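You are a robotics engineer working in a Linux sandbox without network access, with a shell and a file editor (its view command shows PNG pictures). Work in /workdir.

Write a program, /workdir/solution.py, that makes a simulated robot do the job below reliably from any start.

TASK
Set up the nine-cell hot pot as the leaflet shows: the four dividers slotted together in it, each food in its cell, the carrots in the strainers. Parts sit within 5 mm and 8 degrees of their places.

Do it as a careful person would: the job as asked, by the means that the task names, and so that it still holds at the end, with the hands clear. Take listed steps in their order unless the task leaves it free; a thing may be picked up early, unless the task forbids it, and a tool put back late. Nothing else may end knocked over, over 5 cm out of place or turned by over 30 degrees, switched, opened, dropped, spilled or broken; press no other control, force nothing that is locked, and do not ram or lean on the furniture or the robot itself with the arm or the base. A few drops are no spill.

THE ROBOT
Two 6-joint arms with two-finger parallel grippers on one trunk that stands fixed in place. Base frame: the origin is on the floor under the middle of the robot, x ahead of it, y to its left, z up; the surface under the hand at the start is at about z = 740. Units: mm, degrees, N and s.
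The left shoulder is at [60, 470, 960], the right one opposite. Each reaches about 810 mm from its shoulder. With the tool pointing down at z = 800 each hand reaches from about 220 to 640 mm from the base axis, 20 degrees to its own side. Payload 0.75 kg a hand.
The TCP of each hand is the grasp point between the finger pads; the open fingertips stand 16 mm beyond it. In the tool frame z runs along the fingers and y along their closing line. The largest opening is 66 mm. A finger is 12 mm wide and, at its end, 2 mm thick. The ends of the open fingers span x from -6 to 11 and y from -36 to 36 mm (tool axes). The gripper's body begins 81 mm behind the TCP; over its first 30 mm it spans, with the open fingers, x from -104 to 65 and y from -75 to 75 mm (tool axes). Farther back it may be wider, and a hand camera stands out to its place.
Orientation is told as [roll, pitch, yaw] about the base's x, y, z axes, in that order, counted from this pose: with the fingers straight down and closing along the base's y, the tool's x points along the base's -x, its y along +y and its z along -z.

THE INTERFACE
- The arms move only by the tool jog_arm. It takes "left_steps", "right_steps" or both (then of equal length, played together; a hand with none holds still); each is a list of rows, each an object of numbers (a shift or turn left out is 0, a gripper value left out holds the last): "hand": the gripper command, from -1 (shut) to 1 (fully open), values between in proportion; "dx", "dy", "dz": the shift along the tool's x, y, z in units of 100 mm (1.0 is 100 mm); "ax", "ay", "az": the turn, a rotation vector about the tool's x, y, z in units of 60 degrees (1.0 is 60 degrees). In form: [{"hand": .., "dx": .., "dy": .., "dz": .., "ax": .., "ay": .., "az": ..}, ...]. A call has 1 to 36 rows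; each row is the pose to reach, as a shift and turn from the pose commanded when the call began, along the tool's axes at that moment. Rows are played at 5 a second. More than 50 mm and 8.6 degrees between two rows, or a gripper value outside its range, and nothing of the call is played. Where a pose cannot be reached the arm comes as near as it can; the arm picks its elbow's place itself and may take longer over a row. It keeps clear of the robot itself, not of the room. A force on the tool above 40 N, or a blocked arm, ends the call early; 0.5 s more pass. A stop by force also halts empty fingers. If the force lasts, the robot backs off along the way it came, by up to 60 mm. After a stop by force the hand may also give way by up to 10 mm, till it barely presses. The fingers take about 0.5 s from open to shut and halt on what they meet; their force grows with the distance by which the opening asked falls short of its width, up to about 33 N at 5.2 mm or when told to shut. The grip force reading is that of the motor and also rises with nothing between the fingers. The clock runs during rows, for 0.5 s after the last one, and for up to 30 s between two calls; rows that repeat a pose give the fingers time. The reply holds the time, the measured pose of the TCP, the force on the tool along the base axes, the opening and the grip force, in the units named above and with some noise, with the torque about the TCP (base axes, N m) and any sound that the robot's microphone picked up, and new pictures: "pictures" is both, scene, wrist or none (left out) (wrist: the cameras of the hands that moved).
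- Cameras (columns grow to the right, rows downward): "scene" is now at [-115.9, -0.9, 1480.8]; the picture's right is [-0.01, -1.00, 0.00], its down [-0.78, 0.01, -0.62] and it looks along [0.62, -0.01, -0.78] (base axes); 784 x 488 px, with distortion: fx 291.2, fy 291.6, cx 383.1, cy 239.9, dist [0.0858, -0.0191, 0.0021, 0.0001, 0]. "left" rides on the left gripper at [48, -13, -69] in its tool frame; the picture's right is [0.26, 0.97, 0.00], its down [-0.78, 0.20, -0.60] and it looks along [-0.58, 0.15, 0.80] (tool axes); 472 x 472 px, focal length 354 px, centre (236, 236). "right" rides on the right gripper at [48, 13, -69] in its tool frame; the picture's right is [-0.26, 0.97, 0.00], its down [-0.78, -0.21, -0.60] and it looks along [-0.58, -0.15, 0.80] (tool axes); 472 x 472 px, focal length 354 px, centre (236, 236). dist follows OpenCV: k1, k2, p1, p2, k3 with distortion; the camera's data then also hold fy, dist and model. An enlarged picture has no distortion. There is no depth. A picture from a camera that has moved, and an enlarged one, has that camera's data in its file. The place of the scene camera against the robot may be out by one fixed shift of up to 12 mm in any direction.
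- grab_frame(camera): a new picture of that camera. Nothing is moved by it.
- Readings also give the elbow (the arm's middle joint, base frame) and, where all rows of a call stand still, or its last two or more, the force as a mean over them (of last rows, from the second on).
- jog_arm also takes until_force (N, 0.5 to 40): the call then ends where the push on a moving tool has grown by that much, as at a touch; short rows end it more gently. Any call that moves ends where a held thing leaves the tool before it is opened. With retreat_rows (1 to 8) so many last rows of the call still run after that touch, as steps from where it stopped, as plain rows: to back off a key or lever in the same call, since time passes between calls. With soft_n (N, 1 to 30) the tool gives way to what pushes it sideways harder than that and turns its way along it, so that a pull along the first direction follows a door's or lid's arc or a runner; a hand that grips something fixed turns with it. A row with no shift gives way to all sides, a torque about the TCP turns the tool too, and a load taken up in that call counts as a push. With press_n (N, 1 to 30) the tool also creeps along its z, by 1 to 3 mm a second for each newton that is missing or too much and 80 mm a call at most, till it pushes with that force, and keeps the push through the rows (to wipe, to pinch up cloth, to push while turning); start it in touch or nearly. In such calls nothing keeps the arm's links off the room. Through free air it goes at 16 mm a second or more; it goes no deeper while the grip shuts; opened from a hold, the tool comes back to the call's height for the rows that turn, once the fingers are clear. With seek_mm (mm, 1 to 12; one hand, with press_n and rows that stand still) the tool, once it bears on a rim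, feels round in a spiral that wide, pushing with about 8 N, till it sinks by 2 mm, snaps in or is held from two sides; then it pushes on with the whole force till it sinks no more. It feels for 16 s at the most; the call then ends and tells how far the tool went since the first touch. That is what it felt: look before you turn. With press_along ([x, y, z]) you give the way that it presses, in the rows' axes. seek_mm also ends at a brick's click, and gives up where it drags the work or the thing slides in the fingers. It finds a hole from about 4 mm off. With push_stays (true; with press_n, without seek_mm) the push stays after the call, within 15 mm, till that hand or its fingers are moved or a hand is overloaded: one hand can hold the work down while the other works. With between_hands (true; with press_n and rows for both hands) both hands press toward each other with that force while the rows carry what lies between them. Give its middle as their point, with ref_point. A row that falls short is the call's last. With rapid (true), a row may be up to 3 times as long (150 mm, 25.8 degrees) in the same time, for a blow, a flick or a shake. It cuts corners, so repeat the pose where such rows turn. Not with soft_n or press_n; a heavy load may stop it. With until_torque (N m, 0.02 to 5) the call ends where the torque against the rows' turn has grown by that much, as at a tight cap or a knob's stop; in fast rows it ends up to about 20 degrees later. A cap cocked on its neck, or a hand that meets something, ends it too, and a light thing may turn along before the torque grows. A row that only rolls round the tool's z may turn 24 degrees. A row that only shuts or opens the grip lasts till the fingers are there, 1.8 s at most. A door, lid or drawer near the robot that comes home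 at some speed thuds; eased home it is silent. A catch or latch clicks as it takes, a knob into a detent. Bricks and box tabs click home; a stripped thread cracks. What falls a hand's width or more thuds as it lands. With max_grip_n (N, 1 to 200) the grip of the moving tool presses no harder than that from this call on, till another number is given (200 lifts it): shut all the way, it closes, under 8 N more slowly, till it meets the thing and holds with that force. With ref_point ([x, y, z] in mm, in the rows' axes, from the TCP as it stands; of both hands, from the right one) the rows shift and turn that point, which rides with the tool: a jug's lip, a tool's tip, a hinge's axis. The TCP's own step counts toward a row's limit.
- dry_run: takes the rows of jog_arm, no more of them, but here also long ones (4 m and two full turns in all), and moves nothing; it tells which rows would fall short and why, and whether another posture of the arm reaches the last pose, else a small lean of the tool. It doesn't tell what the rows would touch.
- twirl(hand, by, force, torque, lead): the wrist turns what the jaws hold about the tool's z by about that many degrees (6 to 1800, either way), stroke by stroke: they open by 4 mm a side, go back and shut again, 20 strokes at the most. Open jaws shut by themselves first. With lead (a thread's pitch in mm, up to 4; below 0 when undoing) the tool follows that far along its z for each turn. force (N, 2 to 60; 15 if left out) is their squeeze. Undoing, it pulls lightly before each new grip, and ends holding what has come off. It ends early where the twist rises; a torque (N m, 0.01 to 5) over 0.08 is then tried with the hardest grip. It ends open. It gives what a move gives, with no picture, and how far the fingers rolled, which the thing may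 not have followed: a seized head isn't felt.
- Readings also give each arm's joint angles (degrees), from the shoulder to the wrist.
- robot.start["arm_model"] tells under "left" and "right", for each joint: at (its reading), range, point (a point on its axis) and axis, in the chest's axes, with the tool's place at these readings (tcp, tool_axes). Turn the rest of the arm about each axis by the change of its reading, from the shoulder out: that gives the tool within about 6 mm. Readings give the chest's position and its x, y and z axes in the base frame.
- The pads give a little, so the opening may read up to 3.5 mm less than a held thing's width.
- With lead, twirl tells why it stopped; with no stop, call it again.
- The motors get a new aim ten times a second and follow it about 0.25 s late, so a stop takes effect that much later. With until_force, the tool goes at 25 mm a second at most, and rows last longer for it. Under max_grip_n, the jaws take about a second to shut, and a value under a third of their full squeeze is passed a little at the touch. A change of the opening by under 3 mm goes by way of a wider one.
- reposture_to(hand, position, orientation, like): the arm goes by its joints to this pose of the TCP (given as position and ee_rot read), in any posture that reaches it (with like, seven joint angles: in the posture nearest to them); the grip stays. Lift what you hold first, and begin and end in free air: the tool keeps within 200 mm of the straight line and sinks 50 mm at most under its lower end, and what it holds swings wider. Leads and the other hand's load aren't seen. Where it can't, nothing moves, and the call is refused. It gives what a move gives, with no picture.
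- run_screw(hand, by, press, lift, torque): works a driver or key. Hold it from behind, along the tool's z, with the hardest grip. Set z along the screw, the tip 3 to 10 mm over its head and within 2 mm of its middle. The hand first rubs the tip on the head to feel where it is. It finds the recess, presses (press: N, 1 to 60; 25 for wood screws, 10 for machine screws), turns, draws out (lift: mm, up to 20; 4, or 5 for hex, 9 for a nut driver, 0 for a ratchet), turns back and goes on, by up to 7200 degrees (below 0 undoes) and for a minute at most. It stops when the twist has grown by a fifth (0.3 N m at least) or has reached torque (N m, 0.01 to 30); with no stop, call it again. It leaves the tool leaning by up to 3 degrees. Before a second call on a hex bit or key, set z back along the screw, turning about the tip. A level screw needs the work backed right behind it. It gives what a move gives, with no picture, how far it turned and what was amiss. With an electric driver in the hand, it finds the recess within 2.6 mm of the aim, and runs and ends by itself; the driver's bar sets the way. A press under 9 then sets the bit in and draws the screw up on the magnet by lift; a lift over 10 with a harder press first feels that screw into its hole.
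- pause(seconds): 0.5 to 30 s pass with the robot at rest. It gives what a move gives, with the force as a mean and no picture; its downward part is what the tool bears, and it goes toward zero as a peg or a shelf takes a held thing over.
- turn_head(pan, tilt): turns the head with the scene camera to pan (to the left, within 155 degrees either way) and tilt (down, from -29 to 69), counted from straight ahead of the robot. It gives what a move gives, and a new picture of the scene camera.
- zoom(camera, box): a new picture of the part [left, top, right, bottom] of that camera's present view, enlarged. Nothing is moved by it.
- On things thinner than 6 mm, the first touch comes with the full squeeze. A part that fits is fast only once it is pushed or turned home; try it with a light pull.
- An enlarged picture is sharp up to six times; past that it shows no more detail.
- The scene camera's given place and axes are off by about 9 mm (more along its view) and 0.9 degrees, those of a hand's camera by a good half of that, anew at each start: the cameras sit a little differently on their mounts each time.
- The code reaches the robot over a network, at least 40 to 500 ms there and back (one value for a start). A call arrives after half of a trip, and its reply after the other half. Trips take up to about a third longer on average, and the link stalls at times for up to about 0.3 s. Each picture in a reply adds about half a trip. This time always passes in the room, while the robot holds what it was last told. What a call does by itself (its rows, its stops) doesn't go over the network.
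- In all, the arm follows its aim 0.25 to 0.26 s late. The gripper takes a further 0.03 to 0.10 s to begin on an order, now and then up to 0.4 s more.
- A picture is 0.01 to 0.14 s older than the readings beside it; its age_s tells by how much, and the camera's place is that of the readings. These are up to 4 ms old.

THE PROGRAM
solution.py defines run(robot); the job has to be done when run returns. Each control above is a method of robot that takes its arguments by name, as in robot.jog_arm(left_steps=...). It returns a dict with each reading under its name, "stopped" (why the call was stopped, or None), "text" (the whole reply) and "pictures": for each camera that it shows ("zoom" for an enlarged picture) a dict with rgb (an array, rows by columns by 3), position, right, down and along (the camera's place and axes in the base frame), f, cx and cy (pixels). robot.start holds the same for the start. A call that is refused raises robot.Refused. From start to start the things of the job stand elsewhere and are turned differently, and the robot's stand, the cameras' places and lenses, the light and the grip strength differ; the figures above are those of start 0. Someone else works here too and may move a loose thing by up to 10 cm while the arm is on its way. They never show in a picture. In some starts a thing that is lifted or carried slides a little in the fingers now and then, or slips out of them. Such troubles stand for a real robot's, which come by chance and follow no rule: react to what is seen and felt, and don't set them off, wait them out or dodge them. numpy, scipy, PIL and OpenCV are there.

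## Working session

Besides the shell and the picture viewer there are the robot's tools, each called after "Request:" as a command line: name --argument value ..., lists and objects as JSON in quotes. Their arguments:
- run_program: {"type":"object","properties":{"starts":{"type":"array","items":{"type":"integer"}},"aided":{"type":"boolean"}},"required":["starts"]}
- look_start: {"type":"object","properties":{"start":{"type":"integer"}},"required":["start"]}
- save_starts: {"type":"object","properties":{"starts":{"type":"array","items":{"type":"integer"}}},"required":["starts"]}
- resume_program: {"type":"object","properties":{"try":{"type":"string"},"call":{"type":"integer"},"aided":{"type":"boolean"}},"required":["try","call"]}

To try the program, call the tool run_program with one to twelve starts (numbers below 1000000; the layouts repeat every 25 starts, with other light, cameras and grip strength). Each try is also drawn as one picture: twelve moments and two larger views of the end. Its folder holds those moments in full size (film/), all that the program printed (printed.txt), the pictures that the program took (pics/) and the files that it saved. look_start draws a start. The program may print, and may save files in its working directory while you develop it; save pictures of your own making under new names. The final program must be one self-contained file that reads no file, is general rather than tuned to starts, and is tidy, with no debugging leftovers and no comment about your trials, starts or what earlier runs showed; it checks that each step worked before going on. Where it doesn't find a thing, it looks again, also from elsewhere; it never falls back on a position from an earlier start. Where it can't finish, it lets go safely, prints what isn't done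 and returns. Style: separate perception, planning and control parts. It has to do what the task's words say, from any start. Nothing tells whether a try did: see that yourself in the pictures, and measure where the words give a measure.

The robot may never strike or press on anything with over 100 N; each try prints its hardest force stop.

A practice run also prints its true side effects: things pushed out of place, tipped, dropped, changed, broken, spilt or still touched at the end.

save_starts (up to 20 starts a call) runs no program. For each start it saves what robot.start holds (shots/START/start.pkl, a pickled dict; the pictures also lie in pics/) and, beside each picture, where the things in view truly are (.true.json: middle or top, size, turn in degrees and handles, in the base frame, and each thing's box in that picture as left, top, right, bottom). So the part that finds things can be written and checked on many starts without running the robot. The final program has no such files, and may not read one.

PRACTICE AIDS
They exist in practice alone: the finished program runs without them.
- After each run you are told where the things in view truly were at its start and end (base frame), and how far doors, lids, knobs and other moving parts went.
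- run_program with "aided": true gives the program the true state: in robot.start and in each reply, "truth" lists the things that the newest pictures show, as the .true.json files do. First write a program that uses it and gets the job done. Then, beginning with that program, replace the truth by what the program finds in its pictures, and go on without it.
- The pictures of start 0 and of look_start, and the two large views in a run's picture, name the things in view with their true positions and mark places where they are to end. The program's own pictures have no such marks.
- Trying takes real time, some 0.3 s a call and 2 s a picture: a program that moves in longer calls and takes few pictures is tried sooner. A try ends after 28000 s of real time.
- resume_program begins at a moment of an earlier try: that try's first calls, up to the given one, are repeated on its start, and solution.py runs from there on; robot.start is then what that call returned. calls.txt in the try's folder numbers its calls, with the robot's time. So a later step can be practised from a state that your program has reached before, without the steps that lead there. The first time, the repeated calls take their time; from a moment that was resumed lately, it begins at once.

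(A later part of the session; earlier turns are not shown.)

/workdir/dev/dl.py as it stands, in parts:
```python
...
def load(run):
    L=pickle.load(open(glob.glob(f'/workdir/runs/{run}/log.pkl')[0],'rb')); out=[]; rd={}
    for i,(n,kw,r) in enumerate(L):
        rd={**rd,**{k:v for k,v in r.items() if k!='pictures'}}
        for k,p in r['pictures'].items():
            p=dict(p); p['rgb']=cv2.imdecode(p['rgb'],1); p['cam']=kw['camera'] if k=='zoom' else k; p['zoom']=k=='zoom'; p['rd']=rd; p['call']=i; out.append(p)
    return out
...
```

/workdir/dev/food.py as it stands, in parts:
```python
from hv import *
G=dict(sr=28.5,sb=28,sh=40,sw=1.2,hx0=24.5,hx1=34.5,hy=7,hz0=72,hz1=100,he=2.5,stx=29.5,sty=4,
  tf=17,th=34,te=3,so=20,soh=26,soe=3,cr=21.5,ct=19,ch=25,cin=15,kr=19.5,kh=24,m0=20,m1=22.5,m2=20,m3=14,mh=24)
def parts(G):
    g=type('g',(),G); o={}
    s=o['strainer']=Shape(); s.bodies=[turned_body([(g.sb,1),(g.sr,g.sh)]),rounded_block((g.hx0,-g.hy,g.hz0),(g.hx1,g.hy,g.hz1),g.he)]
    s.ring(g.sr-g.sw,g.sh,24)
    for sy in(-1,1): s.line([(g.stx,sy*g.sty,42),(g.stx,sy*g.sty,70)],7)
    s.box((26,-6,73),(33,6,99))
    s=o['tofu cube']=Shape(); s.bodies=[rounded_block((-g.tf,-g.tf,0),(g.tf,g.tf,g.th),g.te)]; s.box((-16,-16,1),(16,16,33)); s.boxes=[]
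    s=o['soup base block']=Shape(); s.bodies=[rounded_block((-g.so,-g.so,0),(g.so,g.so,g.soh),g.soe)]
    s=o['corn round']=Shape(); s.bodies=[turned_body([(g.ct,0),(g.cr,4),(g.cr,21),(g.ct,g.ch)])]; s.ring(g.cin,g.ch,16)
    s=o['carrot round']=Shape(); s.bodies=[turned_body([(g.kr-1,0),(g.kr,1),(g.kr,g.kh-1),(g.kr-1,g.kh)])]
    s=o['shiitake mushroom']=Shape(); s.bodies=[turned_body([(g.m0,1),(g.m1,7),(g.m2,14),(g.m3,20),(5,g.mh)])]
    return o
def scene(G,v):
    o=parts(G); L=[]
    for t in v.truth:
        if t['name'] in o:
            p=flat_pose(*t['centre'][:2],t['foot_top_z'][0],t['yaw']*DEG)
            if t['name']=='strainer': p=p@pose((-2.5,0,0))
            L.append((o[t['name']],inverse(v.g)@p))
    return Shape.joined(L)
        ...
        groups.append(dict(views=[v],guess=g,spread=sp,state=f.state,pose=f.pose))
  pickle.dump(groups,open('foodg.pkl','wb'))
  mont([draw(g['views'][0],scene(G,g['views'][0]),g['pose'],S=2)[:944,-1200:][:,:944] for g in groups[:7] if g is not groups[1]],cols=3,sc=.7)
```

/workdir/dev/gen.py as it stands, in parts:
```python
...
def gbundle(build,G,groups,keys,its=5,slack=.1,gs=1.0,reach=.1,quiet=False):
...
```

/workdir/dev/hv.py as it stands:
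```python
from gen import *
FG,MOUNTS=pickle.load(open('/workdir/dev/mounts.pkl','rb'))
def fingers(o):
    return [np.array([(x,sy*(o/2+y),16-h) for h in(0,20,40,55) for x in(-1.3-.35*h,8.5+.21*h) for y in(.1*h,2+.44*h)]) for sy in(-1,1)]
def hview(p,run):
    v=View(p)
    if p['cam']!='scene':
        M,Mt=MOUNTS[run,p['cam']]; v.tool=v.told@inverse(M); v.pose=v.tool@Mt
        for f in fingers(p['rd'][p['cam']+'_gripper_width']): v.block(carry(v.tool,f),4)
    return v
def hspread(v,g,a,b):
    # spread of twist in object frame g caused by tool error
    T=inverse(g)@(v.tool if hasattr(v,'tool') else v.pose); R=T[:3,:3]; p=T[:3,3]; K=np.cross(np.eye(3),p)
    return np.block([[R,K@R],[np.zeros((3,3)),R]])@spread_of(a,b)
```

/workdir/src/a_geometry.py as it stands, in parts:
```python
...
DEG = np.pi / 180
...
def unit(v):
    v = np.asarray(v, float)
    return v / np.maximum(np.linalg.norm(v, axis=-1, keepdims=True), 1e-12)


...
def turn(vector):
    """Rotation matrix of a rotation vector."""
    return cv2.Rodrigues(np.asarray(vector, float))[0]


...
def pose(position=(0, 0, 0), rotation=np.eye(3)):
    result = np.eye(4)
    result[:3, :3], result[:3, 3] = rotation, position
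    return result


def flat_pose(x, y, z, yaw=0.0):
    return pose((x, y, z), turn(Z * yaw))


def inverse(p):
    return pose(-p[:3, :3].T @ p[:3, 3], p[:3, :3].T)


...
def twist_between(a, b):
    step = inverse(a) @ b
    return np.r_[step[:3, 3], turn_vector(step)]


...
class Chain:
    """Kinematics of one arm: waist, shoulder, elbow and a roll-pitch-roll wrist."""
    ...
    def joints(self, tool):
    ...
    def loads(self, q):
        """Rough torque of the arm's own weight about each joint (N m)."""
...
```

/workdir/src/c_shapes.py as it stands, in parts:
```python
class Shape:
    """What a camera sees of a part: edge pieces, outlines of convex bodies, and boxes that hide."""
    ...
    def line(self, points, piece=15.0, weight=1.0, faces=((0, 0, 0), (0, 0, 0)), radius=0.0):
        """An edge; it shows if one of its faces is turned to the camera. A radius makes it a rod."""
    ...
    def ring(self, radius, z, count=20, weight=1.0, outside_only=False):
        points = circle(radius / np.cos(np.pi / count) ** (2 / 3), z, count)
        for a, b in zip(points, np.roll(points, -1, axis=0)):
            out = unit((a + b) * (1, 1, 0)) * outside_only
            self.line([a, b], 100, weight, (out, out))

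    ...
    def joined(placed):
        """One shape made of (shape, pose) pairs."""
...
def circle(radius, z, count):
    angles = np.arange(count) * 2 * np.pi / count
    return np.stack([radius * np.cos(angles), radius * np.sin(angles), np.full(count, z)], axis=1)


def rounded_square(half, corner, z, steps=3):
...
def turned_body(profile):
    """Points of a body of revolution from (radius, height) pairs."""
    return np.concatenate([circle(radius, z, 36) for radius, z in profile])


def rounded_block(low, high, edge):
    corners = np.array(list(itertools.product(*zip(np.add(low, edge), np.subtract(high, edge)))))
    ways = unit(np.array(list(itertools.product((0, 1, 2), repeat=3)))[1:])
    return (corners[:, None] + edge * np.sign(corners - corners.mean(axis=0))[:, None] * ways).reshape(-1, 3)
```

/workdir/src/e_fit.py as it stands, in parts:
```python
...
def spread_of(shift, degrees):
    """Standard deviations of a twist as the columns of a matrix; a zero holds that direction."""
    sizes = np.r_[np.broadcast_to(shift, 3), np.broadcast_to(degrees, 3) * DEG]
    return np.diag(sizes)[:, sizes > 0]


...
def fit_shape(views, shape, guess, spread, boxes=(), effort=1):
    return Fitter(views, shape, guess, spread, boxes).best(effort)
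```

View /workdir/pics/a.png

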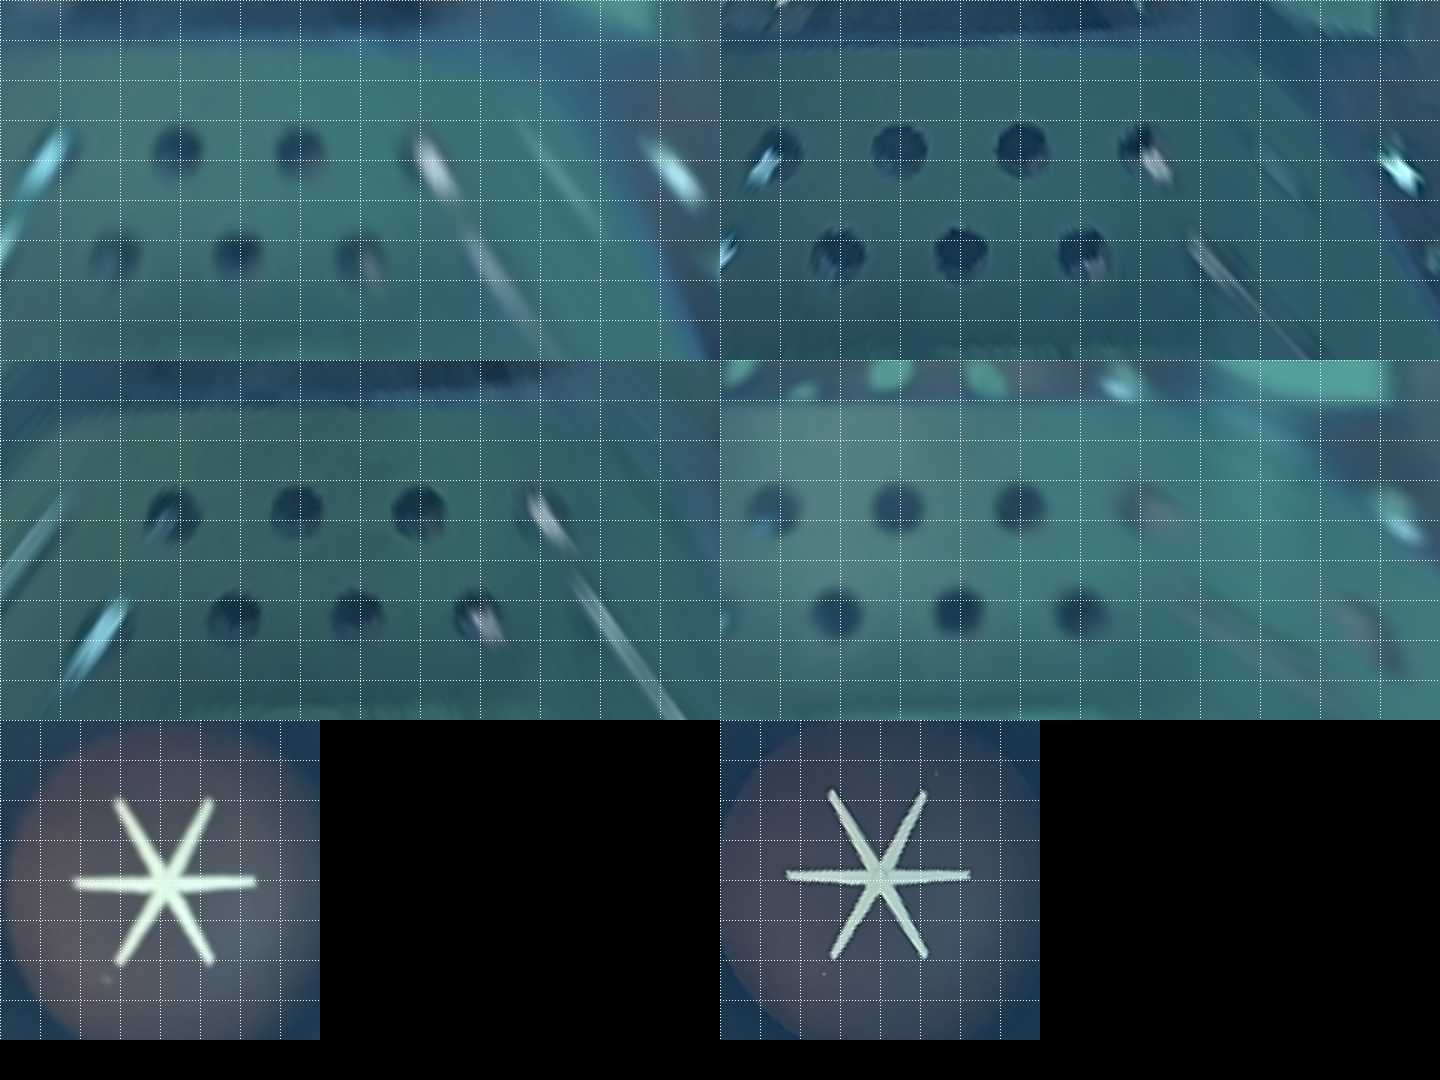

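```bash
cd /workdir/dev && python - <<'E'
s=open('food.py').read()
s=s.replace("stx=29.5,sty=4,","stx=29,sty=5,stt=1,ox=-2.5,h1=13.2,h2=26.2,hr=3.3,mz=24,mz2=22,mw=.85,")
s=s.replace("hz0=72","hz0=70")
s=s.replace("    for sy in(-1,1): s.line([(g.stx,sy*g.sty,42),(g.stx,sy*g.sty,70)],7)\n","""    for sy in(-1,1):
        for sx in(-1,1): s.line([(g.stx+sx*g.stt,sy*g.sty,42),(g.stx+sx*g.stt,sy*g.sty,68)],7,.7,(sx*X,sy*Y))
    for k in range(24):
        R=turn(Z*k*15*DEG); c=circle(g.hr*1.1,0,6); pts=np.c_[np.full(6,g.sr-.1),c[:,0],c[:,1]+(g.h1 if k%2 else g.h2)]@R.T
        s.line(np.r_[pts,pts[:1]],9,.3,(R@X,R@X))
""")
s=s.replace("(5,g.mh)])]\n","(5,g.mh)])]\n    for k in range(6): s.line(np.array([(3,0,g.mz),(10.5,0,g.mz2)])@turn(Z*k*60*DEG).T,4,.7,radius=g.mw)\n")
s=s.replace("pose((-2.5,0,0))","pose((G['ox'],0,0))")
s=s.replace("def scene(G,v):\n    o=parts(G)","import functools\n@functools.cache\ndef cparts(t): return parts(dict(t))\ndef scene(G,v):\n    o=cparts(tuple(G.items()))")
s=s.replace("  pickle.dump(groups,","  for r in(.05,.03,.02): gbundle(scene,G,groups,[k for k in G if k not in('hz1',)],4,.3 if r>.025 else 0,reach=r)\n  pickle.dump(groups,")
open('food.py','w').write(s)
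E
time python food.py | tail -3
```

```text
q 0.665 sr=28.92,sb=28.47,sh=40.07,sw=0.18,hx0=22.53,hx1=34.58,hy=6.94,hz0=69.88,hz1=100.00,he=3.30,stx=28.49,sty=5.04,stt=1.29,ox=-2.48,h1=14.68,h2=26.03,hr=4.50,mz=23.52,mz2=22.21,mw=0.72,tf=16.97,th=33.38,te=2.48,so=19.96,soh=25.38,soe=3.55,cr=21.64,ct=19.14,ch=24.45,cin=13.01,kr=19.54,kh=23.31,m0=21.57,m1=22.77,m2=21.36,m3=14.33,mh=24.00 | weak: [('hx1', np.float64(0.3)), ('hy', np.float64(0.4)), ('hz0', np.float64(0.4)), ('he', np.float64(0.6)), ('h1', np.float64(0.5)), ('h2', np.float64(0.5)), ('mz', np.float64(0.4)), ('mz2', np.float64(0.4)), ('te', np.float64(0.4)), ('soh', np.float64(0.3)), ('soe', np.float64(0.5)), ('m3', np.float64(1.0)), ('mh', np.float64(1.0))]
q 0.666 sr=28.95,sb=28.48,sh=40.04,sw=0.16,hx0=22.47,hx1=34.52,hy=6.93,hz0=69.91,hz1=100.00,he=3.28,stx=28.44,sty=4.97,stt=1.32,ox=-2.44,h1=15.45,h2=24.79,hr=4.82,mz=23.51,mz2=22.20,mw=0.72,tf=16.97,th=33.34,te=2.46,so=19.96,soh=25.34,soe=3.53,cr=21.65,ct=19.15,ch=24.43,cin=13.00,kr=19.54,kh=23.27,m0=21.59,m1=22.76,m2=21.36,m3=14.33,mh=24.00 | weak: [('hy', np.float64(0.4)), ('hz0', np.float64(0.4)), ('he', np.float64(0.6)), ('h1', np.float64(0.4)), ('h2', np.float64(0.4)), ('mz', np.float64(0.3)), ('mz2', np.float64(0.3)), ('te', np.float64(0.4)), ('soe', np.float64(0.4)), ('m3', np.float64(1.0)), ('mh', np.float64(1.0))]
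q 0.665 sr=28.97,sb=28.52,sh=39.97,sw=0.17,hx0=22.47,hx1=34.57,hy=6.96,hz0=69.82,hz1=100.00,he=3.37,stx=28.47,sty=4.86,stt=1.36,ox=-2.49,h1=16.36,h2=24.07,hr=5.15,mz=23.48,mz2=22.16,mw=0.71,tf=16.97,th=33.29,te=2.43,so=19.97,soh=25.28,soe=3.51,cr=21.65,ct=19.19,ch=24.39,cin=13.00,kr=19.56,kh=23.20,m0=21.55,m1=22.75,m2=21.33,m3=14.34,mh=24.00 | weak: [('he', np.float64(0.4)), ('m3', np.float64(1.0)), ('mh', np.float64(1.0))]
real	0m36.644s
user	0m46.697s
sys	0m0.274s
```

View /workdir/pics/a.png

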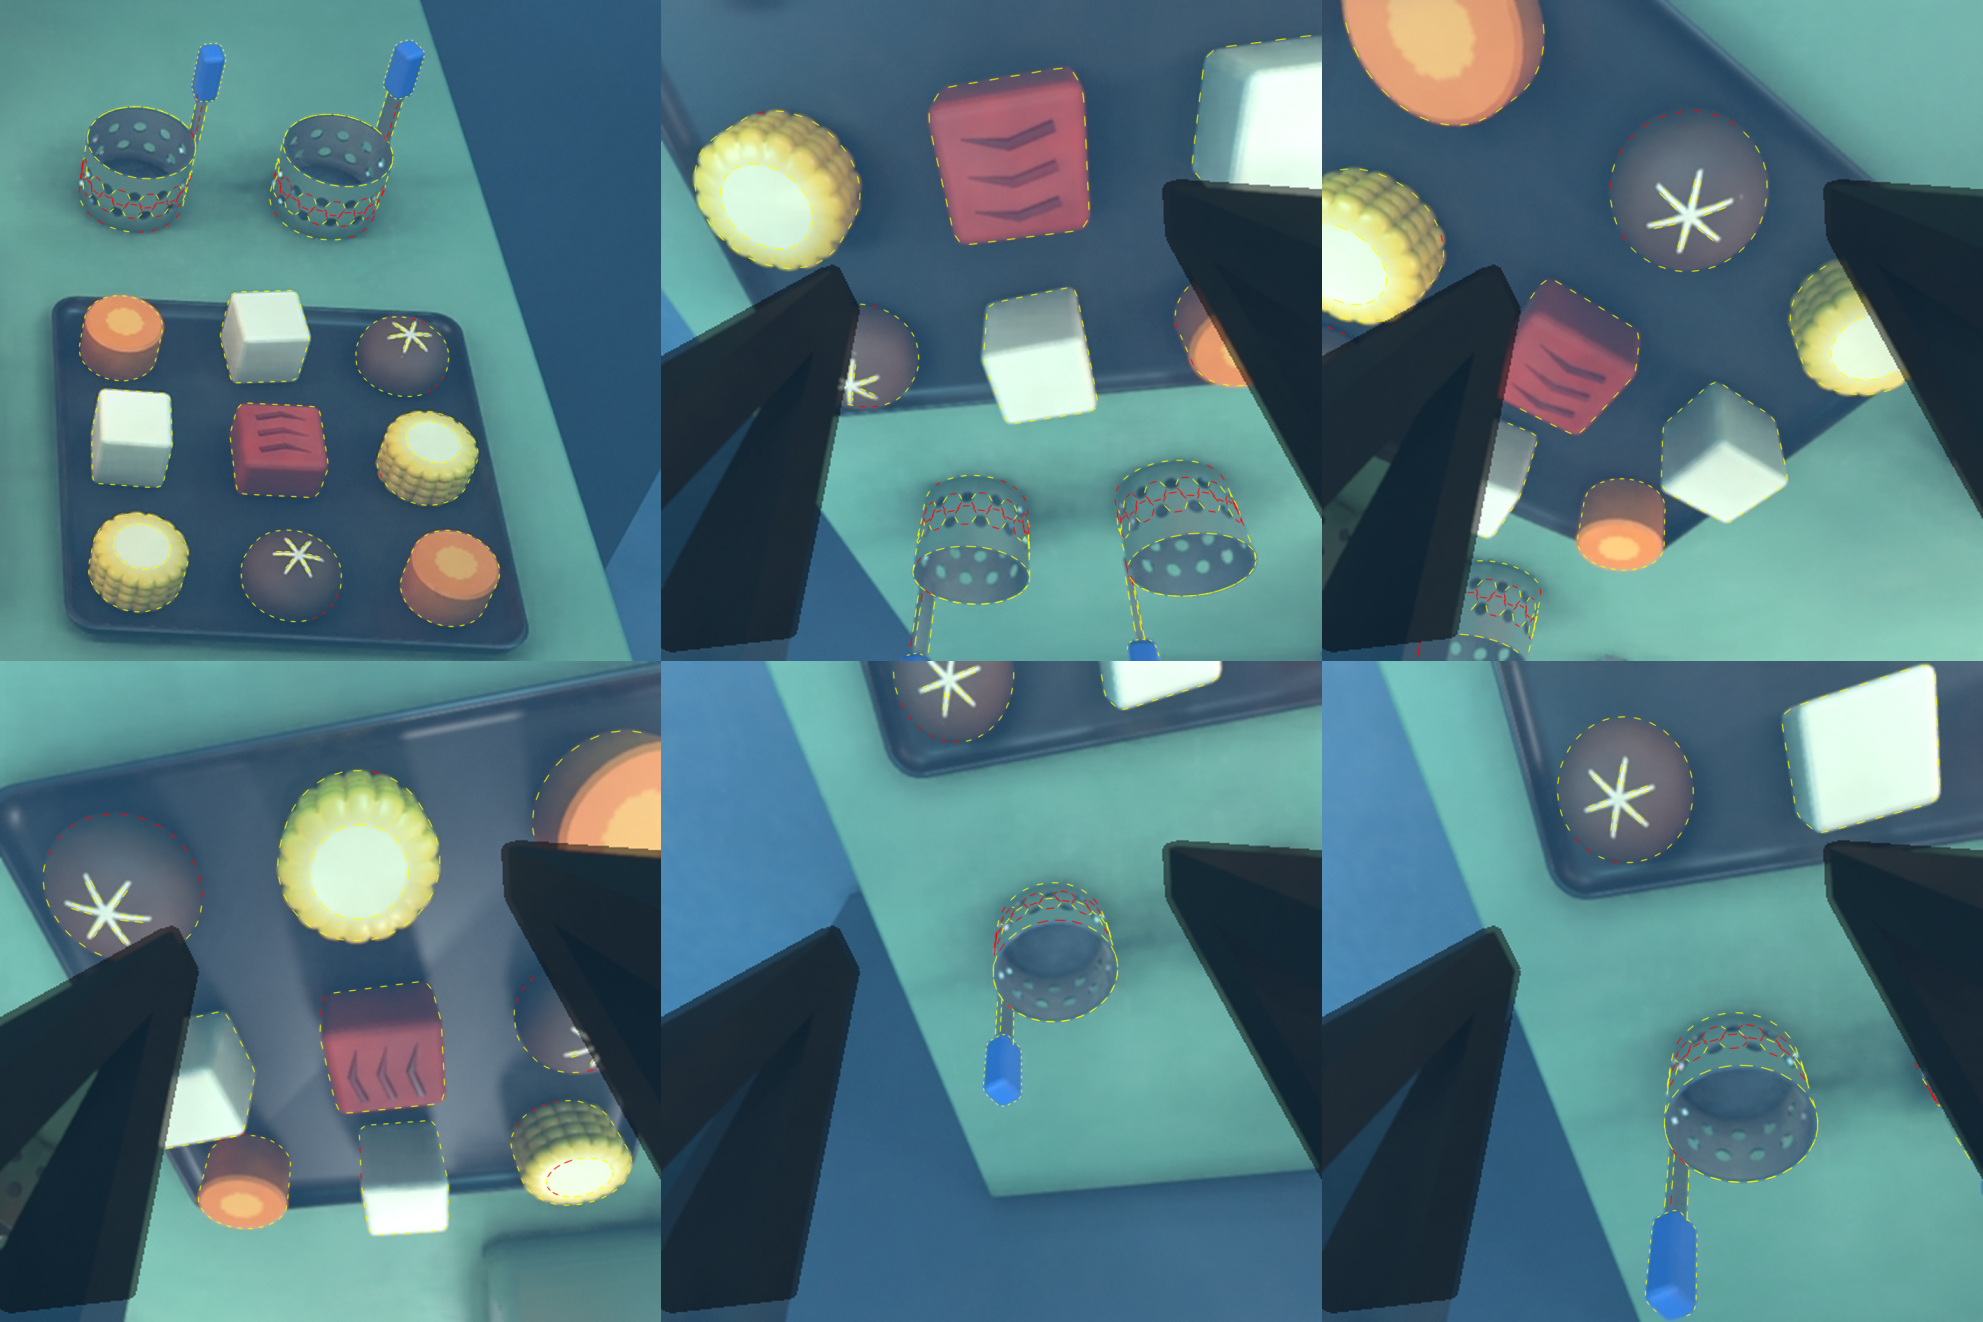

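```bash
cd /workdir && cat > src/d_parts.py <<'E'


# ======================================================================================
# Perception: what the parts look like
# ======================================================================================

TABLE = 740.0
TRAY_FLOOR = 3.5
POT_FLOOR, POT_RIM, POT_WALL = 4.0, 64.0, 115.5
CELL = 76.0
DIVIDER_LENGTH, DIVIDER_HEIGHT = 225.0, 54.0
RACK_FLOOR, RACK_PITCH = 10.0, 35.0
CUP_RADIUS, CUP_HEIGHT, CUP_FLOOR = 29.0, 40.0, 2.0
STRAINER_GRIP = np.array([28.5, 0.0, 85.0])
FINGER_TIP = np.array([2.5, 0.0, 16.0])


def pot_shape():
    """Origin under the middle; the handles and the guide ribs are on the walls at +y and -y."""
    shape = Shape()
    shape.line(rounded_square(119.0, 13.0, POT_RIM))
    shape.line(rounded_square(114.4, 10.0, POT_RIM + 0.35))
    for quarter in range(4):
        rotation = turn(Z * quarter * np.pi / 2)
        shape.box(rotation @ (115, -109, 3), rotation @ (116.5, 109, 63))
    for side in (-1, 1):
        shape.line([(-25, side * 139.1, 55.2), (25, side * 139.1, 55.2)], radius=3.8)
        for end in (-1, 1):
            shape.line([(end * 35, side * 120, 55.2), (end * 35, side * 129, 55.2)], radius=3.8)
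            for rib in (-1, 1):
                inner, outer, lip = end * CELL / 2 + rib * np.array([1.9, 5.85, 4.3])
                for x in (inner, outer):
                    shape.line([(x, side * 106.1, 6), (x, side * 106.1, 48)], weight=0.6)
                for x in (lip, outer):
                    shape.line([(x, side * 106.1, 55.2), (x, side * 113.5, 55.2)], weight=0.6)
                shape.box((inner, side * 106.1, 3), (outer, side * 114, 48))
    return shape


def divider_shape(slots_up):
    """Origin in the middle, x along the plate, z up."""
    long, high = DIVIDER_LENGTH / 2, DIVIDER_HEIGHT / 2
    slot = np.array([(6, high), (2, high - 7), (2, -0.6), (-2, -0.6), (-2, high - 7), (-6, high)])
    end = np.array([(long - 5, -high), (long, 5 - high), (long, high - 5), (long - 5, high)])
    border = np.concatenate([end, slot + (CELL / 2, 0), slot - (CELL / 2, 0), -end])
    holes = [circle(4.35, 0, 6)[:, :2] + (x, 0) for x in (-87, -65, -12, 12, 65, 87)]
    shape = Shape()
    for face in (-1, 1):
        for loop in [border] + holes:
            points = np.insert(loop, 1, face, axis=1)
            for a, b in zip(points, np.roll(points, -1, axis=0)):
                if loop is border:
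                    shape.line([a, b], 14, faces=(face * Y, unit(np.cross(Y, b - a))))
                else:
                    shape.line([a, b], weight=0.3, faces=(face * Y, face * Y))
    shape.box((2.5 - long, -0.4, 1.5 - high), (long - 2.5, 0.4, high - 1.5))
    return Shape.joined([(shape, pose(rotation=turn(X * np.pi * (not slots_up))))])


def strainer_shape():
    """Origin under the middle of the cup, x toward the handle."""
    shape = Shape()
    grip = np.array([6.0, 7.0, 15.0])
    shape.bodies = [turned_body([(CUP_RADIUS - 0.5, 1), (CUP_RADIUS, CUP_HEIGHT)]),
                    rounded_block(STRAINER_GRIP - grip, STRAINER_GRIP + grip, 3.3)]
    shape.ring(CUP_RADIUS - 0.3, CUP_HEIGHT, 24, 0.6)
    for out, side in itertools.product((-1, 1), repeat=2):
        stem = [(STRAINER_GRIP[0] + 1.4 * out, 5 * side, z) for z in (42, 68)]
        shape.line(stem, 7, 0.7, (out * X, side * Y))
    for k in range(24):
        rotation = turn(Z * k * np.pi / 12)
        hole = (circle(3.6, CUP_RADIUS, 6)[:, ::-1] + Z * (26.2 if k % 2 else 13.2)) @ rotation.T
        shape.line(np.r_[hole, hole[:1]], weight=0.25, faces=(rotation @ (1, 0, -0.25),) * 2)
    shape.box(STRAINER_GRIP - grip + 2.5, STRAINER_GRIP + grip - 2.5)
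    return shape


def food_shape(kind):
    """Origin under the middle."""
    shape = Shape()
    if kind == "tofu":
        shape.bodies = [rounded_block((-17, -17, 0), (17, 17, 33.8), 2.5)]
    elif kind == "soup":
        shape.bodies = [rounded_block((-20, -20, 0), (20, 20, 25.8), 3.5)]
    elif kind == "carrot":
        shape.bodies = [turned_body([(18.5, 0), (19.5, 1), (19.5, 22.8), (18.5, 23.8)])]
    elif kind == "corn":
        shape.bodies = [turned_body([(19.2, 0.4), (21.6, 4.4), (21.6, 21.2), (19.2, 24.8)])]
        shape.ring(13.0, 24.8, 16, 0.7)
    else:
        shape.bodies = [turned_body([(21.5, 1.4), (22.7, 7.4), (21.3, 14.4), (14.3, 20.4), (5, 24)])]
        for k in range(6):
            shape.line(np.array([(3, 0, 23.9), (10.5, 0, 22.6)]) @ turn(Z * k * np.pi / 3).T, 4, 0.8, radius=0.72)
    return shape


def finger_corners(side, opening, back):
    """Corners of a finger's section, back mm behind its tip."""
    return np.array([(x, side * (opening / 2 + y), FINGER_TIP[2] - back)
                     for x in (-2.4 - 0.353 * back, 7.4 + 0.206 * back)
                     for y in (0.0985 * back, 2.1 + 0.433 * back)])


def fingers_shape(opening):
    """The fingers' outline as their own camera sees it, in the tool's frame."""
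    shape = Shape()
    for side in (-1, 1):
        tip = finger_corners(side, opening, 0)
        shape.line([tip[0] + X, tip[2] - X], 2.4)
        shape.line([tip[0], finger_corners(side, opening, 40)[0]], 4)
        shape.line([tip[3], finger_corners(side, opening, 25)[3]], 3)
    return shape


SHAPES = {"pot": pot_shape(), "strainer": strainer_shape(),
          "lower divider": divider_shape(True), "upper divider": divider_shape(False),
          **{kind: food_shape(kind) for kind in ("tofu", "soup", "carrot", "corn", "mushroom")}}
E
cd dev && python - <<'E'
import pickle,numpy as np
G,M=pickle.load(open('mounts.pkl','rb'))
if G['xb']==8.5:
    G['xb']=7.4
    for k,(a,b) in M.items(): b[0,3]-=1.1
    pickle.dump((G,M),open('mounts.pkl','wb'))
E
sed -i 's/(-1.3-.35\*h,8.5+.21\*h)/(-2.4-.35*h,7.4+.21*h)/' hv.py
cat >> hv.py <<'E'
KIND={'square pot':'pot','strainer':'strainer','tofu cube':'tofu','soup base block':'soup','corn round':'corn','carrot round':'carrot','shiitake mushroom':'mushroom'}
def tscene(truth,kinds=None):
    L=[]
    for t in truth:
        if t['name']=='slotted divider': k='lower divider' if t['tilt']<90 else 'upper divider'; p=flat_pose(*t['centre'],t['yaw']*DEG)
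        elif t['name'] in KIND:
            k=KIND[t['name']]; p=flat_pose(*t['centre'][:2],min(t['foot_top_z'][0],743.5),(t['yaw']+90*(k=='pot'))*DEG)
            if k=='strainer': p=p@pose((-2.5,0,0))
        else: continue
        if kinds is None or k in kinds: L.append((k,p))
    return L
E
cat > kin1.py <<'E'
from hv import *
out=[]
for run in('011_start0','011_start5','011_start16'):
    P=load(run); t0=tscene(P[3]['rd']['truth']); pot1=[t for t in tscene(P[12]['rd']['truth']) if t[0]=='pot']; print(P6(pot1[0][1]))
    for i in [4,5,6,7,12,9,10]+list(range(13,37))+list(range(38,44)):
        p=P[i]; v=hview(p,run); sc=(t0 if i<12 else pot1+t0[1:])
        near=[(k,q) for k,q in sc if (k=='pot')==(i in[9,10,5,12] or 13<=i<=22 or 26<=i<=36) or i==4]
        c=v.tool if p['cam']!='scene' else v.pose
        S=Shape.joined([(SHAPES[k],inverse(c)@q) for k,q in near])
        f=fit_shape([v],S,c,spread_of(5,3) if p['cam']!='scene' else spread_of((7,7,14),.7),effort=4)
        E=inverse(f.pose)@c
        print(run,i,p['cam'],'%.2f %3.0f'%(f.quality,f.support),tw(twist_between(np.eye(4),E)),'sd',tw(np.sqrt(np.diag(np.linalg.inv(f.information+1e-6*np.eye(6))))))
        out.append((run,i,p['cam'],c,c@E,f.information,f.quality,p['rd']['arm_model']))
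pickle.dump(out,open('kin1.pkl','wb'))
E
time python kin1.py | awk 'NR<=39'
```

```text
[350.  33. 740.   0.   0.  -1.]
011_start0 4 scene 0.61 326 [  8.86   0.34 -13.4   -0.5    0.04  -0.37] sd [0.98 1.07 0.29 0.06 0.05 0.02]
011_start0 5 scene 0.70 135 [  4.12  -1.86 -14.13  -0.63   0.33  -0.24] sd [1.39 0.92 0.5  0.06 0.08 0.04]
011_start0 6 scene 0.61 169 [ 8.96  6.29 -7.28 -0.08 -0.05 -0.47] sd [1.37 2.19 1.03 0.12 0.08 0.07]
011_start0 7 scene 0.69 191 [  7.04   2.09 -12.8   -0.41   0.16  -0.44] sd [1.38 1.29 0.99 0.07 0.08 0.05]
011_start0 12 scene 0.71 137 [  4.85  -2.26 -13.28  -0.62   0.29  -0.29] sd [1.44 1.07 0.37 0.07 0.1  0.05]
011_start0 9 left 0.74  38 [-3.76  0.35  1.58 -3.    1.02  1.2 ] sd [2.64 0.67 1.14 0.44 0.79 0.26]
011_start0 10 left 0.79  29 [-3.74 -0.02  1.82 -2.86  1.05  1.08] sd [2.58 0.51 1.83 0.48 1.32 0.29]
011_start0 13 left 0.76  50 [-3.23  1.24  1.63 -3.36  1.03  1.66] sd [1.67 2.23 1.2  0.36 0.53 0.49]
011_start0 14 left 0.79  36 [-4.65  1.42  1.31 -3.21  1.24  1.96] sd [0.91 2.11 1.06 0.52 0.53 0.75]
011_start0 15 left 0.74  69 [ 0.81 -5.11  2.7  -0.12 -3.55  1.43] sd [0.16 0.51 0.45 0.12 0.11 0.1 ]
011_start0 16 left 0.82  35 [ 0.65 -3.59  0.79 -0.06 -2.92  2.12] sd [2.85 5.22 3.17 0.69 1.28 1.45]
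011_start0 17 left 0.77  89 [-4.55 -1.82  2.   -2.81 -1.89  1.29] sd [0.59 0.45 0.81 0.15 0.21 0.09]
011_start0 18 left 0.65  33 [ 0.12  5.64 -3.75 -2.33  0.16  2.05] sd [0.46 1.01 1.18 0.44 0.38 0.14]
011_start0 19 left 0.80  87 [-1.65  4.43  1.45 -1.2   3.29  1.36] sd [0.28 0.3  0.35 0.12 0.12 0.06]
011_start0 20 left 0.79 107 [-4.93  2.07 -1.93 -3.99  1.01 -0.54] sd [0.25 0.48 0.44 0.12 0.11 0.07]
011_start0 21 left 0.71  64 [ 6.   -2.29  3.09  3.18 -2.23  0.9 ] sd [0.19 0.24 0.26 0.11 0.09 0.06]
011_start0 22 left 0.75  33 [-1.82 -5.88  0.74 -1.73 -1.9   3.06] sd [1.23 2.22 1.83 0.63 0.49 0.74]
011_start0 23 left 0.66 174 [-0.26 -1.02  1.48 -3.38 -1.83 -0.15] sd [0.7  0.36 0.48 0.12 0.25 0.05]
011_start0 24 left 0.70 103 [-0.76 -1.86 -0.   -3.08 -1.76  0.89] sd [0.26 0.14 0.19 0.11 0.18 0.06]
011_start0 25 left 0.75  99 [ 0.4   3.37 -3.01 -0.51  3.47  1.05] sd [0.28 0.69 0.42 0.16 0.13 0.19]
011_start0 26 right 0.65  81 [ 3.55 -3.76  2.5   1.09  2.41 -2.04] sd [0.15 0.33 0.37 0.11 0.09 0.05]
011_start0 27 right 0.70  36 [ 4.97 -2.78  6.79  1.87  1.45 -1.72] sd [1.46 3.99 1.68 0.68 0.6  1.24]
011_start0 28 right 0.69  60 [-4.29 -3.89  4.82  2.14 -1.57 -2.01] sd [0.28 0.85 0.84 0.15 0.21 0.13]
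011_start0 29 right 0.80  40 [-3.74 -2.69  3.8   2.3  -1.22 -1.85] sd [0.66 2.32 1.6  0.29 0.53 0.61]
011_start0 30 right 0.69  79 [ 0.63 -2.82  4.05  3.48  0.25 -1.85] sd [0.54 0.5  0.88 0.17 0.21 0.08]
011_start0 31 right 0.63  26 [ 4.33 -0.46  1.27  2.04  2.16 -1.21] sd [2.83 3.22 2.14 0.94 1.47 0.98]
011_start0 32 right 0.72  79 [ 4.23 -1.22  2.82 -1.3   2.63 -1.95] sd [0.29 0.29 0.48 0.11 0.14 0.06]
011_start0 33 right 0.63  42 [ 2.21 -2.92  0.77  1.68  2.18 -0.78] sd [0.75 2.22 1.37 0.67 0.38 0.27]
011_start0 34 right 0.72  55 [-3.93 -1.24  5.93  1.22 -2.22 -2.29] sd [0.43 0.43 0.63 0.14 0.22 0.1 ]
011_start0 35 right 0.64  22 [ 1.48 -3.96  4.33  2.41  1.17 -2.41] sd [1.04 1.53 0.6  0.65 0.5  0.68]
011_start0 36 right 0.77  47 [ 3.29 -4.62  2.98  1.72  2.42 -1.83] sd [0.26 0.65 0.52 0.49 0.27 0.08]
011_start0 38 right 0.70 159 [-0.44 -3.14  1.99  2.43 -0.09 -2.35] sd [0.23 0.45 0.32 0.13 0.08 0.04]
011_start0 39 right 0.65 143 [-0.26 -2.98  1.2   2.2   0.11 -2.63] sd [0.1  0.16 0.18 0.09 0.06 0.04]
011_start0 40 right 0.65 114 [ 2.15 -2.58  1.45  1.88  1.75 -2.82] sd [0.13 0.18 0.2  0.11 0.09 0.05]
011_start0 41 right 0.61 114 [ 2.28 -0.37  1.04 -0.14  2.27 -2.84] sd [0.12 0.17 0.2  0.1  0.09 0.05]
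011_start0 42 right 0.67  56 [-1.57 -0.32  0.78  2.53  0.75 -1.63] sd [0.68 0.65 0.54 0.27 0.31 0.11]
011_start0 43 right 0.70  95 [-1.31 -0.42  0.73  2.63  0.56 -1.16] sd [0.2  0.28 0.25 0.16 0.14 0.09]
[320.  66. 740.   0.   0. -17.]
real	0m41.104s
user	0m42.058s
sys	0m0.264s
```

```bash
cd /workdir/dev && cat > kin2.py <<'E'
from hv import *
D=pickle.load(open('kin1.pkl','rb'))
for run in('011_start0','011_start5','011_start16'):
  for side in('left','right'):
    print(run,side)
    for r,i,cam,c,t,I,qual,am in D:
        if r!=run or cam!=side: continue
        sd=tw(np.sqrt(np.diag(np.linalg.inv(I+1e-6*np.eye(6)))))
        if sd[:3].max()>1: continue
        ch=Chain(am[side],np.array([0,0,960.])); q=ch.joints(c)
        print('%2d'%i,np.round(q/DEG).astype(int),'dq',(ch.joints(t)-q)/DEG,'dp',np.round(t[:3,3]-c[:3,3],1),'dr',np.round(c[:3,:3]@twist_between(c,t)[3:]/DEG,1),'ld',ch.loads(q)[1:5])
E
python kin2.py
```

```text
011_start0 left
15 [-67 -49  66   0  72 -67] dq [-1.67  0.2   0.27  3.55 -1.65 -1.38] dp [-0.8 -5.1 -2.7] dr [ 0.1 -3.6 -1.4] ld [ 8.33  3.98 -0.09  0.04]
17 [-60 -66  81   0  75 -15] dq [-1.61  0.3   0.03  3.36 -1.38 -1.25] dp [ 1.9 -4.5 -2. ] dr [ 0.6 -3.3 -1.3] ld [ 6.81  4.08 -0.02  0.1 ]
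19 [-47 -46  61   0  74  88] dq [-1.48  0.28 -0.12  3.5  -1.14 -1.1 ] dp [ 2.  -4.3 -1.4] dr [ 1.5 -3.2 -1.4] ld [8.58 3.98 0.1  0.01]
20 [-57 -44  50  14 105  34] dq [-1.59  0.24  0.03  3.43 -1.2  -1.2 ] dp [ 2.1 -5.3 -0.3] dr [ 1.  -3.8 -1.2] ld [ 8.69  3.94 -0.11 -0.16]
21 [ -64  -33   41    0   81 -124] dq [-1.68  0.35  0.04  3.73 -1.65 -1.42] dp [-1.  -6.4 -3.1] dr [ 0.3 -3.9 -0.9] ld [ 9.58  4.02 -0.08 -0.05]
23 [-19 -51  61  -3  89  -5] dq [-1.59 -0.98  1.68  3.32 -2.19 -1.81] dp [-0.2 -1.1 -1.5] dr [ 2.9 -2.5 -0.4] ld [ 8.19  4.04  0.03 -0.01]
24 [-19 -36  54   0  72  -6] dq [-1.41 -0.83  1.63  3.48 -2.12 -1.66] dp [ 0.3 -2.   0. ] dr [ 2.6 -2.4 -0.9] ld [ 9.39  4.02 -0.01  0.1 ]
25 [-11 -42  60  15  75 103] dq [-1.33 -0.37  0.71  3.34 -1.22 -1.2 ] dp [ 3.2 -2.   2.6] dr [ 2.8 -1.7 -1.5] ld [ 8.77  3.86 -0.07 -0.07]
011_start0 right
26 [ 54 -49  65   0  73 -36] dq [ 0.34  0.92 -1.04 -2.4   1.44 -1.03] dp [ 3.8 -3.5 -2.5] dr [-2.4 -1.1  2. ] ld [ 8.41  4.04 -0.06  0.09]
28 [ 69 -40  52   0  79  69] dq [ 0.27  0.89 -0.61 -2.29  1.13 -1.31] dp [ 4.3 -3.9 -4.8] dr [-2.1 -1.6  2. ] ld [9.1  4.07 0.09 0.04]
30 [ 62 -59  71   0  78  17] dq [ 1.12  0.74 -0.28 -3.31  0.83 -0.05] dp [ 1.6 -2.4 -4. ] dr [-2.6 -2.3  1.8] ld [7.53 4.13 0.03 0.1 ]
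32 [ 50 -41  53   0  78 -85] dq [ 0.49  1.55 -2.18 -2.57  2.12 -1.  ] dp [ 3.9 -2.1 -2.8] dr [-2.8 -1.   1.9] ld [ 9.03  4.04 -0.1   0.01]
34 [ 67 -36  47   0  65  97] dq [ 0.37  1.45 -1.67 -2.35  1.7  -0.97] dp [ 3.3 -1.7 -6.2] dr [-2.4 -1.8  1.7] ld [9.55 4.18 0.1  0.15]
36 [ 62 -38  56  -5  81 -26] dq [ 0.36  0.98 -0.99 -2.6   1.42 -1.09] dp [ 4.6 -3.8 -2.3] dr [-2.4 -1.4  2.1] ld [ 9.09  3.9   0.01 -0.02]
38 [ 30 -61  79   0  71  30] dq [ 0.6   0.61 -0.51 -2.27  1.03 -1.03] dp [ 0.4 -3.1 -2. ] dr [-2.4 -0.1  2.3] ld [7.25 4.   0.05 0.09]
39 [ 27 -43  71   0  62  26] dq [ 0.47  0.57 -0.76 -2.18  1.26 -1.16] dp [ 0.3 -3.  -1.2] dr [-2.2  0.1  2.6] ld [8.55 3.74 0.04 0.1 ]
40 [ 31 -52  90   0  53 -14] dq [ 0.65  0.59 -0.66 -2.78  1.32 -0.52] dp [ 0.3 -3.3 -1.5] dr [-2.6 -0.1  2.8] ld [ 7.41  3.38 -0.02  0.1 ]
41 [ 19 -47  80   0  57 -71] dq [ 0.64  0.52 -0.68 -2.5   1.02 -0.86] dp [ 0.4 -2.3 -1. ] dr [-2.3  0.1  2.8] ld [ 7.98  3.49 -0.08  0.03]
42 [ 17 -32  35   0  86  17] dq [ 0.71  2.19 -3.93 -2.22  3.18 -0.86] dp [ 1.6 -0.3 -0.8] dr [-2.5  0.7  1.6] ld [9.84 4.21 0.03 0.1 ]
43 [ 16 -21  26   3  95  16] dq [ 0.74  2.52 -4.65 -2.26  3.37 -0.64] dp [ 1.2 -0.4 -0.9] dr [-2.4  0.6  1.6] ld [10.23  4.09 -0.   -0.02]
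011_start5 left
15 [-67 -49  66   0  73 -67] dq [-2.36  0.64 -0.47  4.86 -1.31  0.93] dp [-1.4 -7.9 -2.4] dr [ 0.7 -4.7 -4.8] ld [ 8.34  3.97 -0.09  0.04]
19 [-47 -46  61   0  74  87] dq [-2.37  0.35  0.03  5.44 -1.76  0.79] dp [ 2.  -6.6 -2.3] dr [ 2.4 -4.8 -4.7] ld [8.57 3.98 0.1  0.01]
20 [-57 -44  50  14 105  34] dq [-2.67  0.04  0.49  5.52 -1.72  0.44] dp [ 1.3 -7.4  1. ] dr [ 1.9 -5.  -4.1] ld [ 8.7   3.94 -0.11 -0.16]
21 [ -64  -32   41    0   82 -124] dq [-2.32  0.58 -0.32  4.93 -1.7   0.91] dp [-2.3 -8.7 -3.2] dr [ 0.7 -5.  -4. ] ld [ 9.59  4.01 -0.09 -0.06]
23 [-20 -56  70  -3  86  -6] dq [-2.56 -0.92  1.43  5.38 -1.99  0.53] dp [-0.  -0.6 -0.9] dr [ 4.3 -3.2 -4.3] ld [ 7.67  4.    0.03 -0.01]
24 [-20 -41  63   0  68  -7] dq [-2.47 -0.67  1.33  5.62 -1.82  0.46] dp [-0.5 -4.3  0.3] dr [ 4.4 -2.9 -5.2] ld [ 8.9   3.92 -0.01  0.1 ]
25 [-12 -47  69  16  72 101] dq [-1.86 -0.9   1.67  5.04 -2.64  1.04] dp [ 5.1 -1.9  3.8] dr [ 3.9 -2.3 -5.5] ld [ 8.27  3.76 -0.07 -0.07]
011_start5 right
26 [ 54 -48  65   0  73 -35] dq [ 0.13 -0.44  0.54  0.64 -0.71 -0.68] dp [-2.5  2.1  1.1] dr [0.9 0.1 0.6] ld [ 8.44  4.03 -0.06  0.08]
30 [ 62 -59  71   0  78  17] dq [ 0.16 -0.26  0.33  0.78 -0.75 -0.72] dp [-3.   2.8  0.4] dr [1.  0.4 0.7] ld [7.53 4.13 0.03 0.1 ]
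32 [ 50 -41  53   0  78 -85] dq [-0.1  -0.42  0.89  0.96 -1.07 -0.98] dp [-1.7  1.6 -0.7] dr [1.1 0.3 0.7] ld [ 9.03  4.05 -0.1   0.01]
36 [ 62 -38  56  -5  81 -27] dq [ 0.14 -0.42  0.46  0.82 -0.77 -0.68] dp [-3.1  2.8  1. ] dr [1.  0.5 0.6] ld [ 9.09  3.9   0.01 -0.02]
38 [ 29 -60  78   0  72  29] dq [-0.1  -0.43  0.78  0.68 -0.88 -1.31] dp [-1.3  0.9 -0.6] dr [ 0.8 -0.2  1. ] ld [7.35 4.   0.05 0.09]
39 [ 26 -42  70   0  63  26] dq [-0.17 -0.42  1.04  0.78 -1.27 -1.62] dp [-1.1  0.5 -1.2] dr [ 0.9 -0.3  1.1] ld [8.63 3.76 0.04 0.09]
40 [ 30 -52  89   0  53 -15] dq [ 0.06 -0.1   0.51  0.37 -1.01 -0.79] dp [-0.4  1.5 -1.4] dr [ 0.6 -0.4  0.6] ld [ 7.48  3.39 -0.02  0.1 ]
41 [ 18 -46  78   0  58 -72] dq [-0.21 -0.24  0.81  0.58 -1.2  -1.43] dp [-0.3 -0.1 -1.6] dr [ 0.7 -0.5  0.9] ld [ 8.09  3.51 -0.08  0.03]
42 [ 16 -31  34   0  87  16] dq [-0.17 -0.91  1.96  0.61 -1.52 -1.42] dp [-1.3  0.1 -1.3] dr [ 0.7 -0.3  1.2] ld [9.89 4.21 0.03 0.1 ]
43 [ 16 -20  23   3  96  15] dq [-0.13 -1.34  2.91  0.55 -2.01 -1.49] dp [-1.7  0.3 -1.7] dr [ 0.9 -0.3  1.2] ld [10.3   4.1  -0.01 -0.02]
011_start16 left
15 [-67 -49  66   0  73 -67] dq [ 0.49 -0.63  0.54 -2.64 -0.47 -1.97] dp [-4.4 -1.5  2.9] dr [-1.5  2.1  3.3] ld [ 8.33  3.97 -0.09  0.04]
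17 [-60 -65  81   0  75 -15] dq [ 0.68 -0.53  0.45 -2.48 -0.29 -1.73] dp [-3.5 -0.8  1.7] dr [-1.5  1.9  3.1] ld [ 6.83  4.07 -0.02  0.09]
18 [-49 -57  82  10  77  37] dq [ 0.58 -0.52  0.37 -2.01 -0.25 -2.01] dp [-3.  -0.8  1. ] dr [-1.5  0.6  3.3] ld [ 7.25  3.68 -0.05 -0.07]
19 [-47 -46  61   0  75  88] dq [ 0.61 -0.52  0.51 -2.09 -0.54 -2.01] dp [-1.2 -1.1  2.1] dr [-1.8  1.1  3.2] ld [8.58 3.98 0.1  0.01]
20 [-57 -44  49  14 105  34] dq [ 0.46 -0.62  0.57 -1.95 -0.33 -2.17] dp [-3.1 -0.2  0.7] dr [-1.3  0.5  2.6] ld [ 8.71  3.93 -0.11 -0.16]
23 [-25 -56  69  -4  86 -37] dq [ 0.56 -0.42  0.47 -2.17 -0.4  -2.63] dp [-1.7 -2.8  1.5] dr [-1.6  0.6  3.7] ld [ 7.7   3.98 -0.01 -0.03]
24 [-21 -43  67   0  66 -33] dq [ 0.69 -0.32  0.41 -2.33 -0.27 -2.34] dp [-1.1 -1.1  0.9] dr [-2.   0.6  4. ] ld [ 8.66  3.85 -0.05  0.09]
25 [-13 -49  73  16  71  75] dq [ 0.87 -0.18  0.22 -1.98 -0.31 -2.09] dp [-1.1  0.9 -1.2] dr [-1.8 -0.4  3.6] ld [ 8.07  3.76 -0.07 -0.03]
011_start16 right
26 [ 55 -48  65   0  73 -35] dq [-0.64 -0.09 -0.22  0.82  0.99 -0.85] dp [ 0.9 -3.4  1.9] dr [-0.1  1.  -0. ] ld [ 8.45  4.03 -0.06  0.08]
28 [ 69 -41  53   0  78  69] dq [-0.34 -0.04 -0.42  0.6   1.21 -0.47] dp [ 0.2 -2.5  2.5] dr [-0.5  0.8  0. ] ld [9.07 4.07 0.09 0.04]
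32 [ 50 -41  53   0  78 -85] dq [-0.42  0.57 -1.36  0.51  1.91 -0.48] dp [ 0.9 -2.2  1.8] dr [-0.5  1.1 -0. ] ld [ 9.03  4.04 -0.1   0.01]
34 [ 67 -35  48   0  65  97] dq [-0.3   0.34 -1.12  0.6   1.7  -0.25] dp [ 0.5 -1.6  1.8] dr [-0.6  0.9 -0.2] ld [9.55 4.17 0.1  0.14]
36 [ 62 -38  57  -5  81 -27] dq [-0.4  -0.42  0.29  0.55  0.5  -0.5 ] dp [ 0.2 -3.   2.5] dr [-0.1  0.7 -0.1] ld [ 9.07  3.9   0.01 -0.01]
38 [ 28 -55  71   0  74  28] dq [-0.28  0.49 -0.71  0.36  1.17 -0.51] dp [-0.3 -1.3 -0.3] dr [-0.1  1.   0.1] ld [7.8  4.05 0.04 0.09]
39 [ 24 -38  61   0  66  25] dq [-0.13  0.53 -0.93  0.24  1.3  -0.3 ] dp [-0.4 -0.6 -0.3] dr [-0.2  0.9  0.1] ld [9.08 3.88 0.04 0.1 ]
40 [ 28 -48  82   0  56 -17] dq [-0.13  0.5  -0.77  0.1   1.14 -0.27] dp [ 0.1 -0.7 -0.6] dr [-0.3  0.8  0.1] ld [ 7.91  3.51 -0.02  0.1 ]
41 [ 17 -42  70   0  61 -73] dq [-0.18  0.73 -1.25  0.24  1.51 -0.41] dp [ 0.6 -0.6 -0.5] dr [-0.1  1.   0.1] ld [ 8.57  3.64 -0.09  0.03]
42 [ 13 -35  41   0  84  13] dq [-0.19  1.48 -2.62  0.34  2.55 -0.28] dp [ 0.2 -0.6 -0.5] dr [0.  1.5 0.1] ld [9.61 4.19 0.02 0.1 ]
43 [ 12 -25  34   2  91  12] dq [-0.12  1.34 -2.42  0.26  2.31 -0.23] dp [-0.3 -0.3 -0. ] dr [0.1 1.2 0.2] ld [10.01  4.06 -0.   -0.02]
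```

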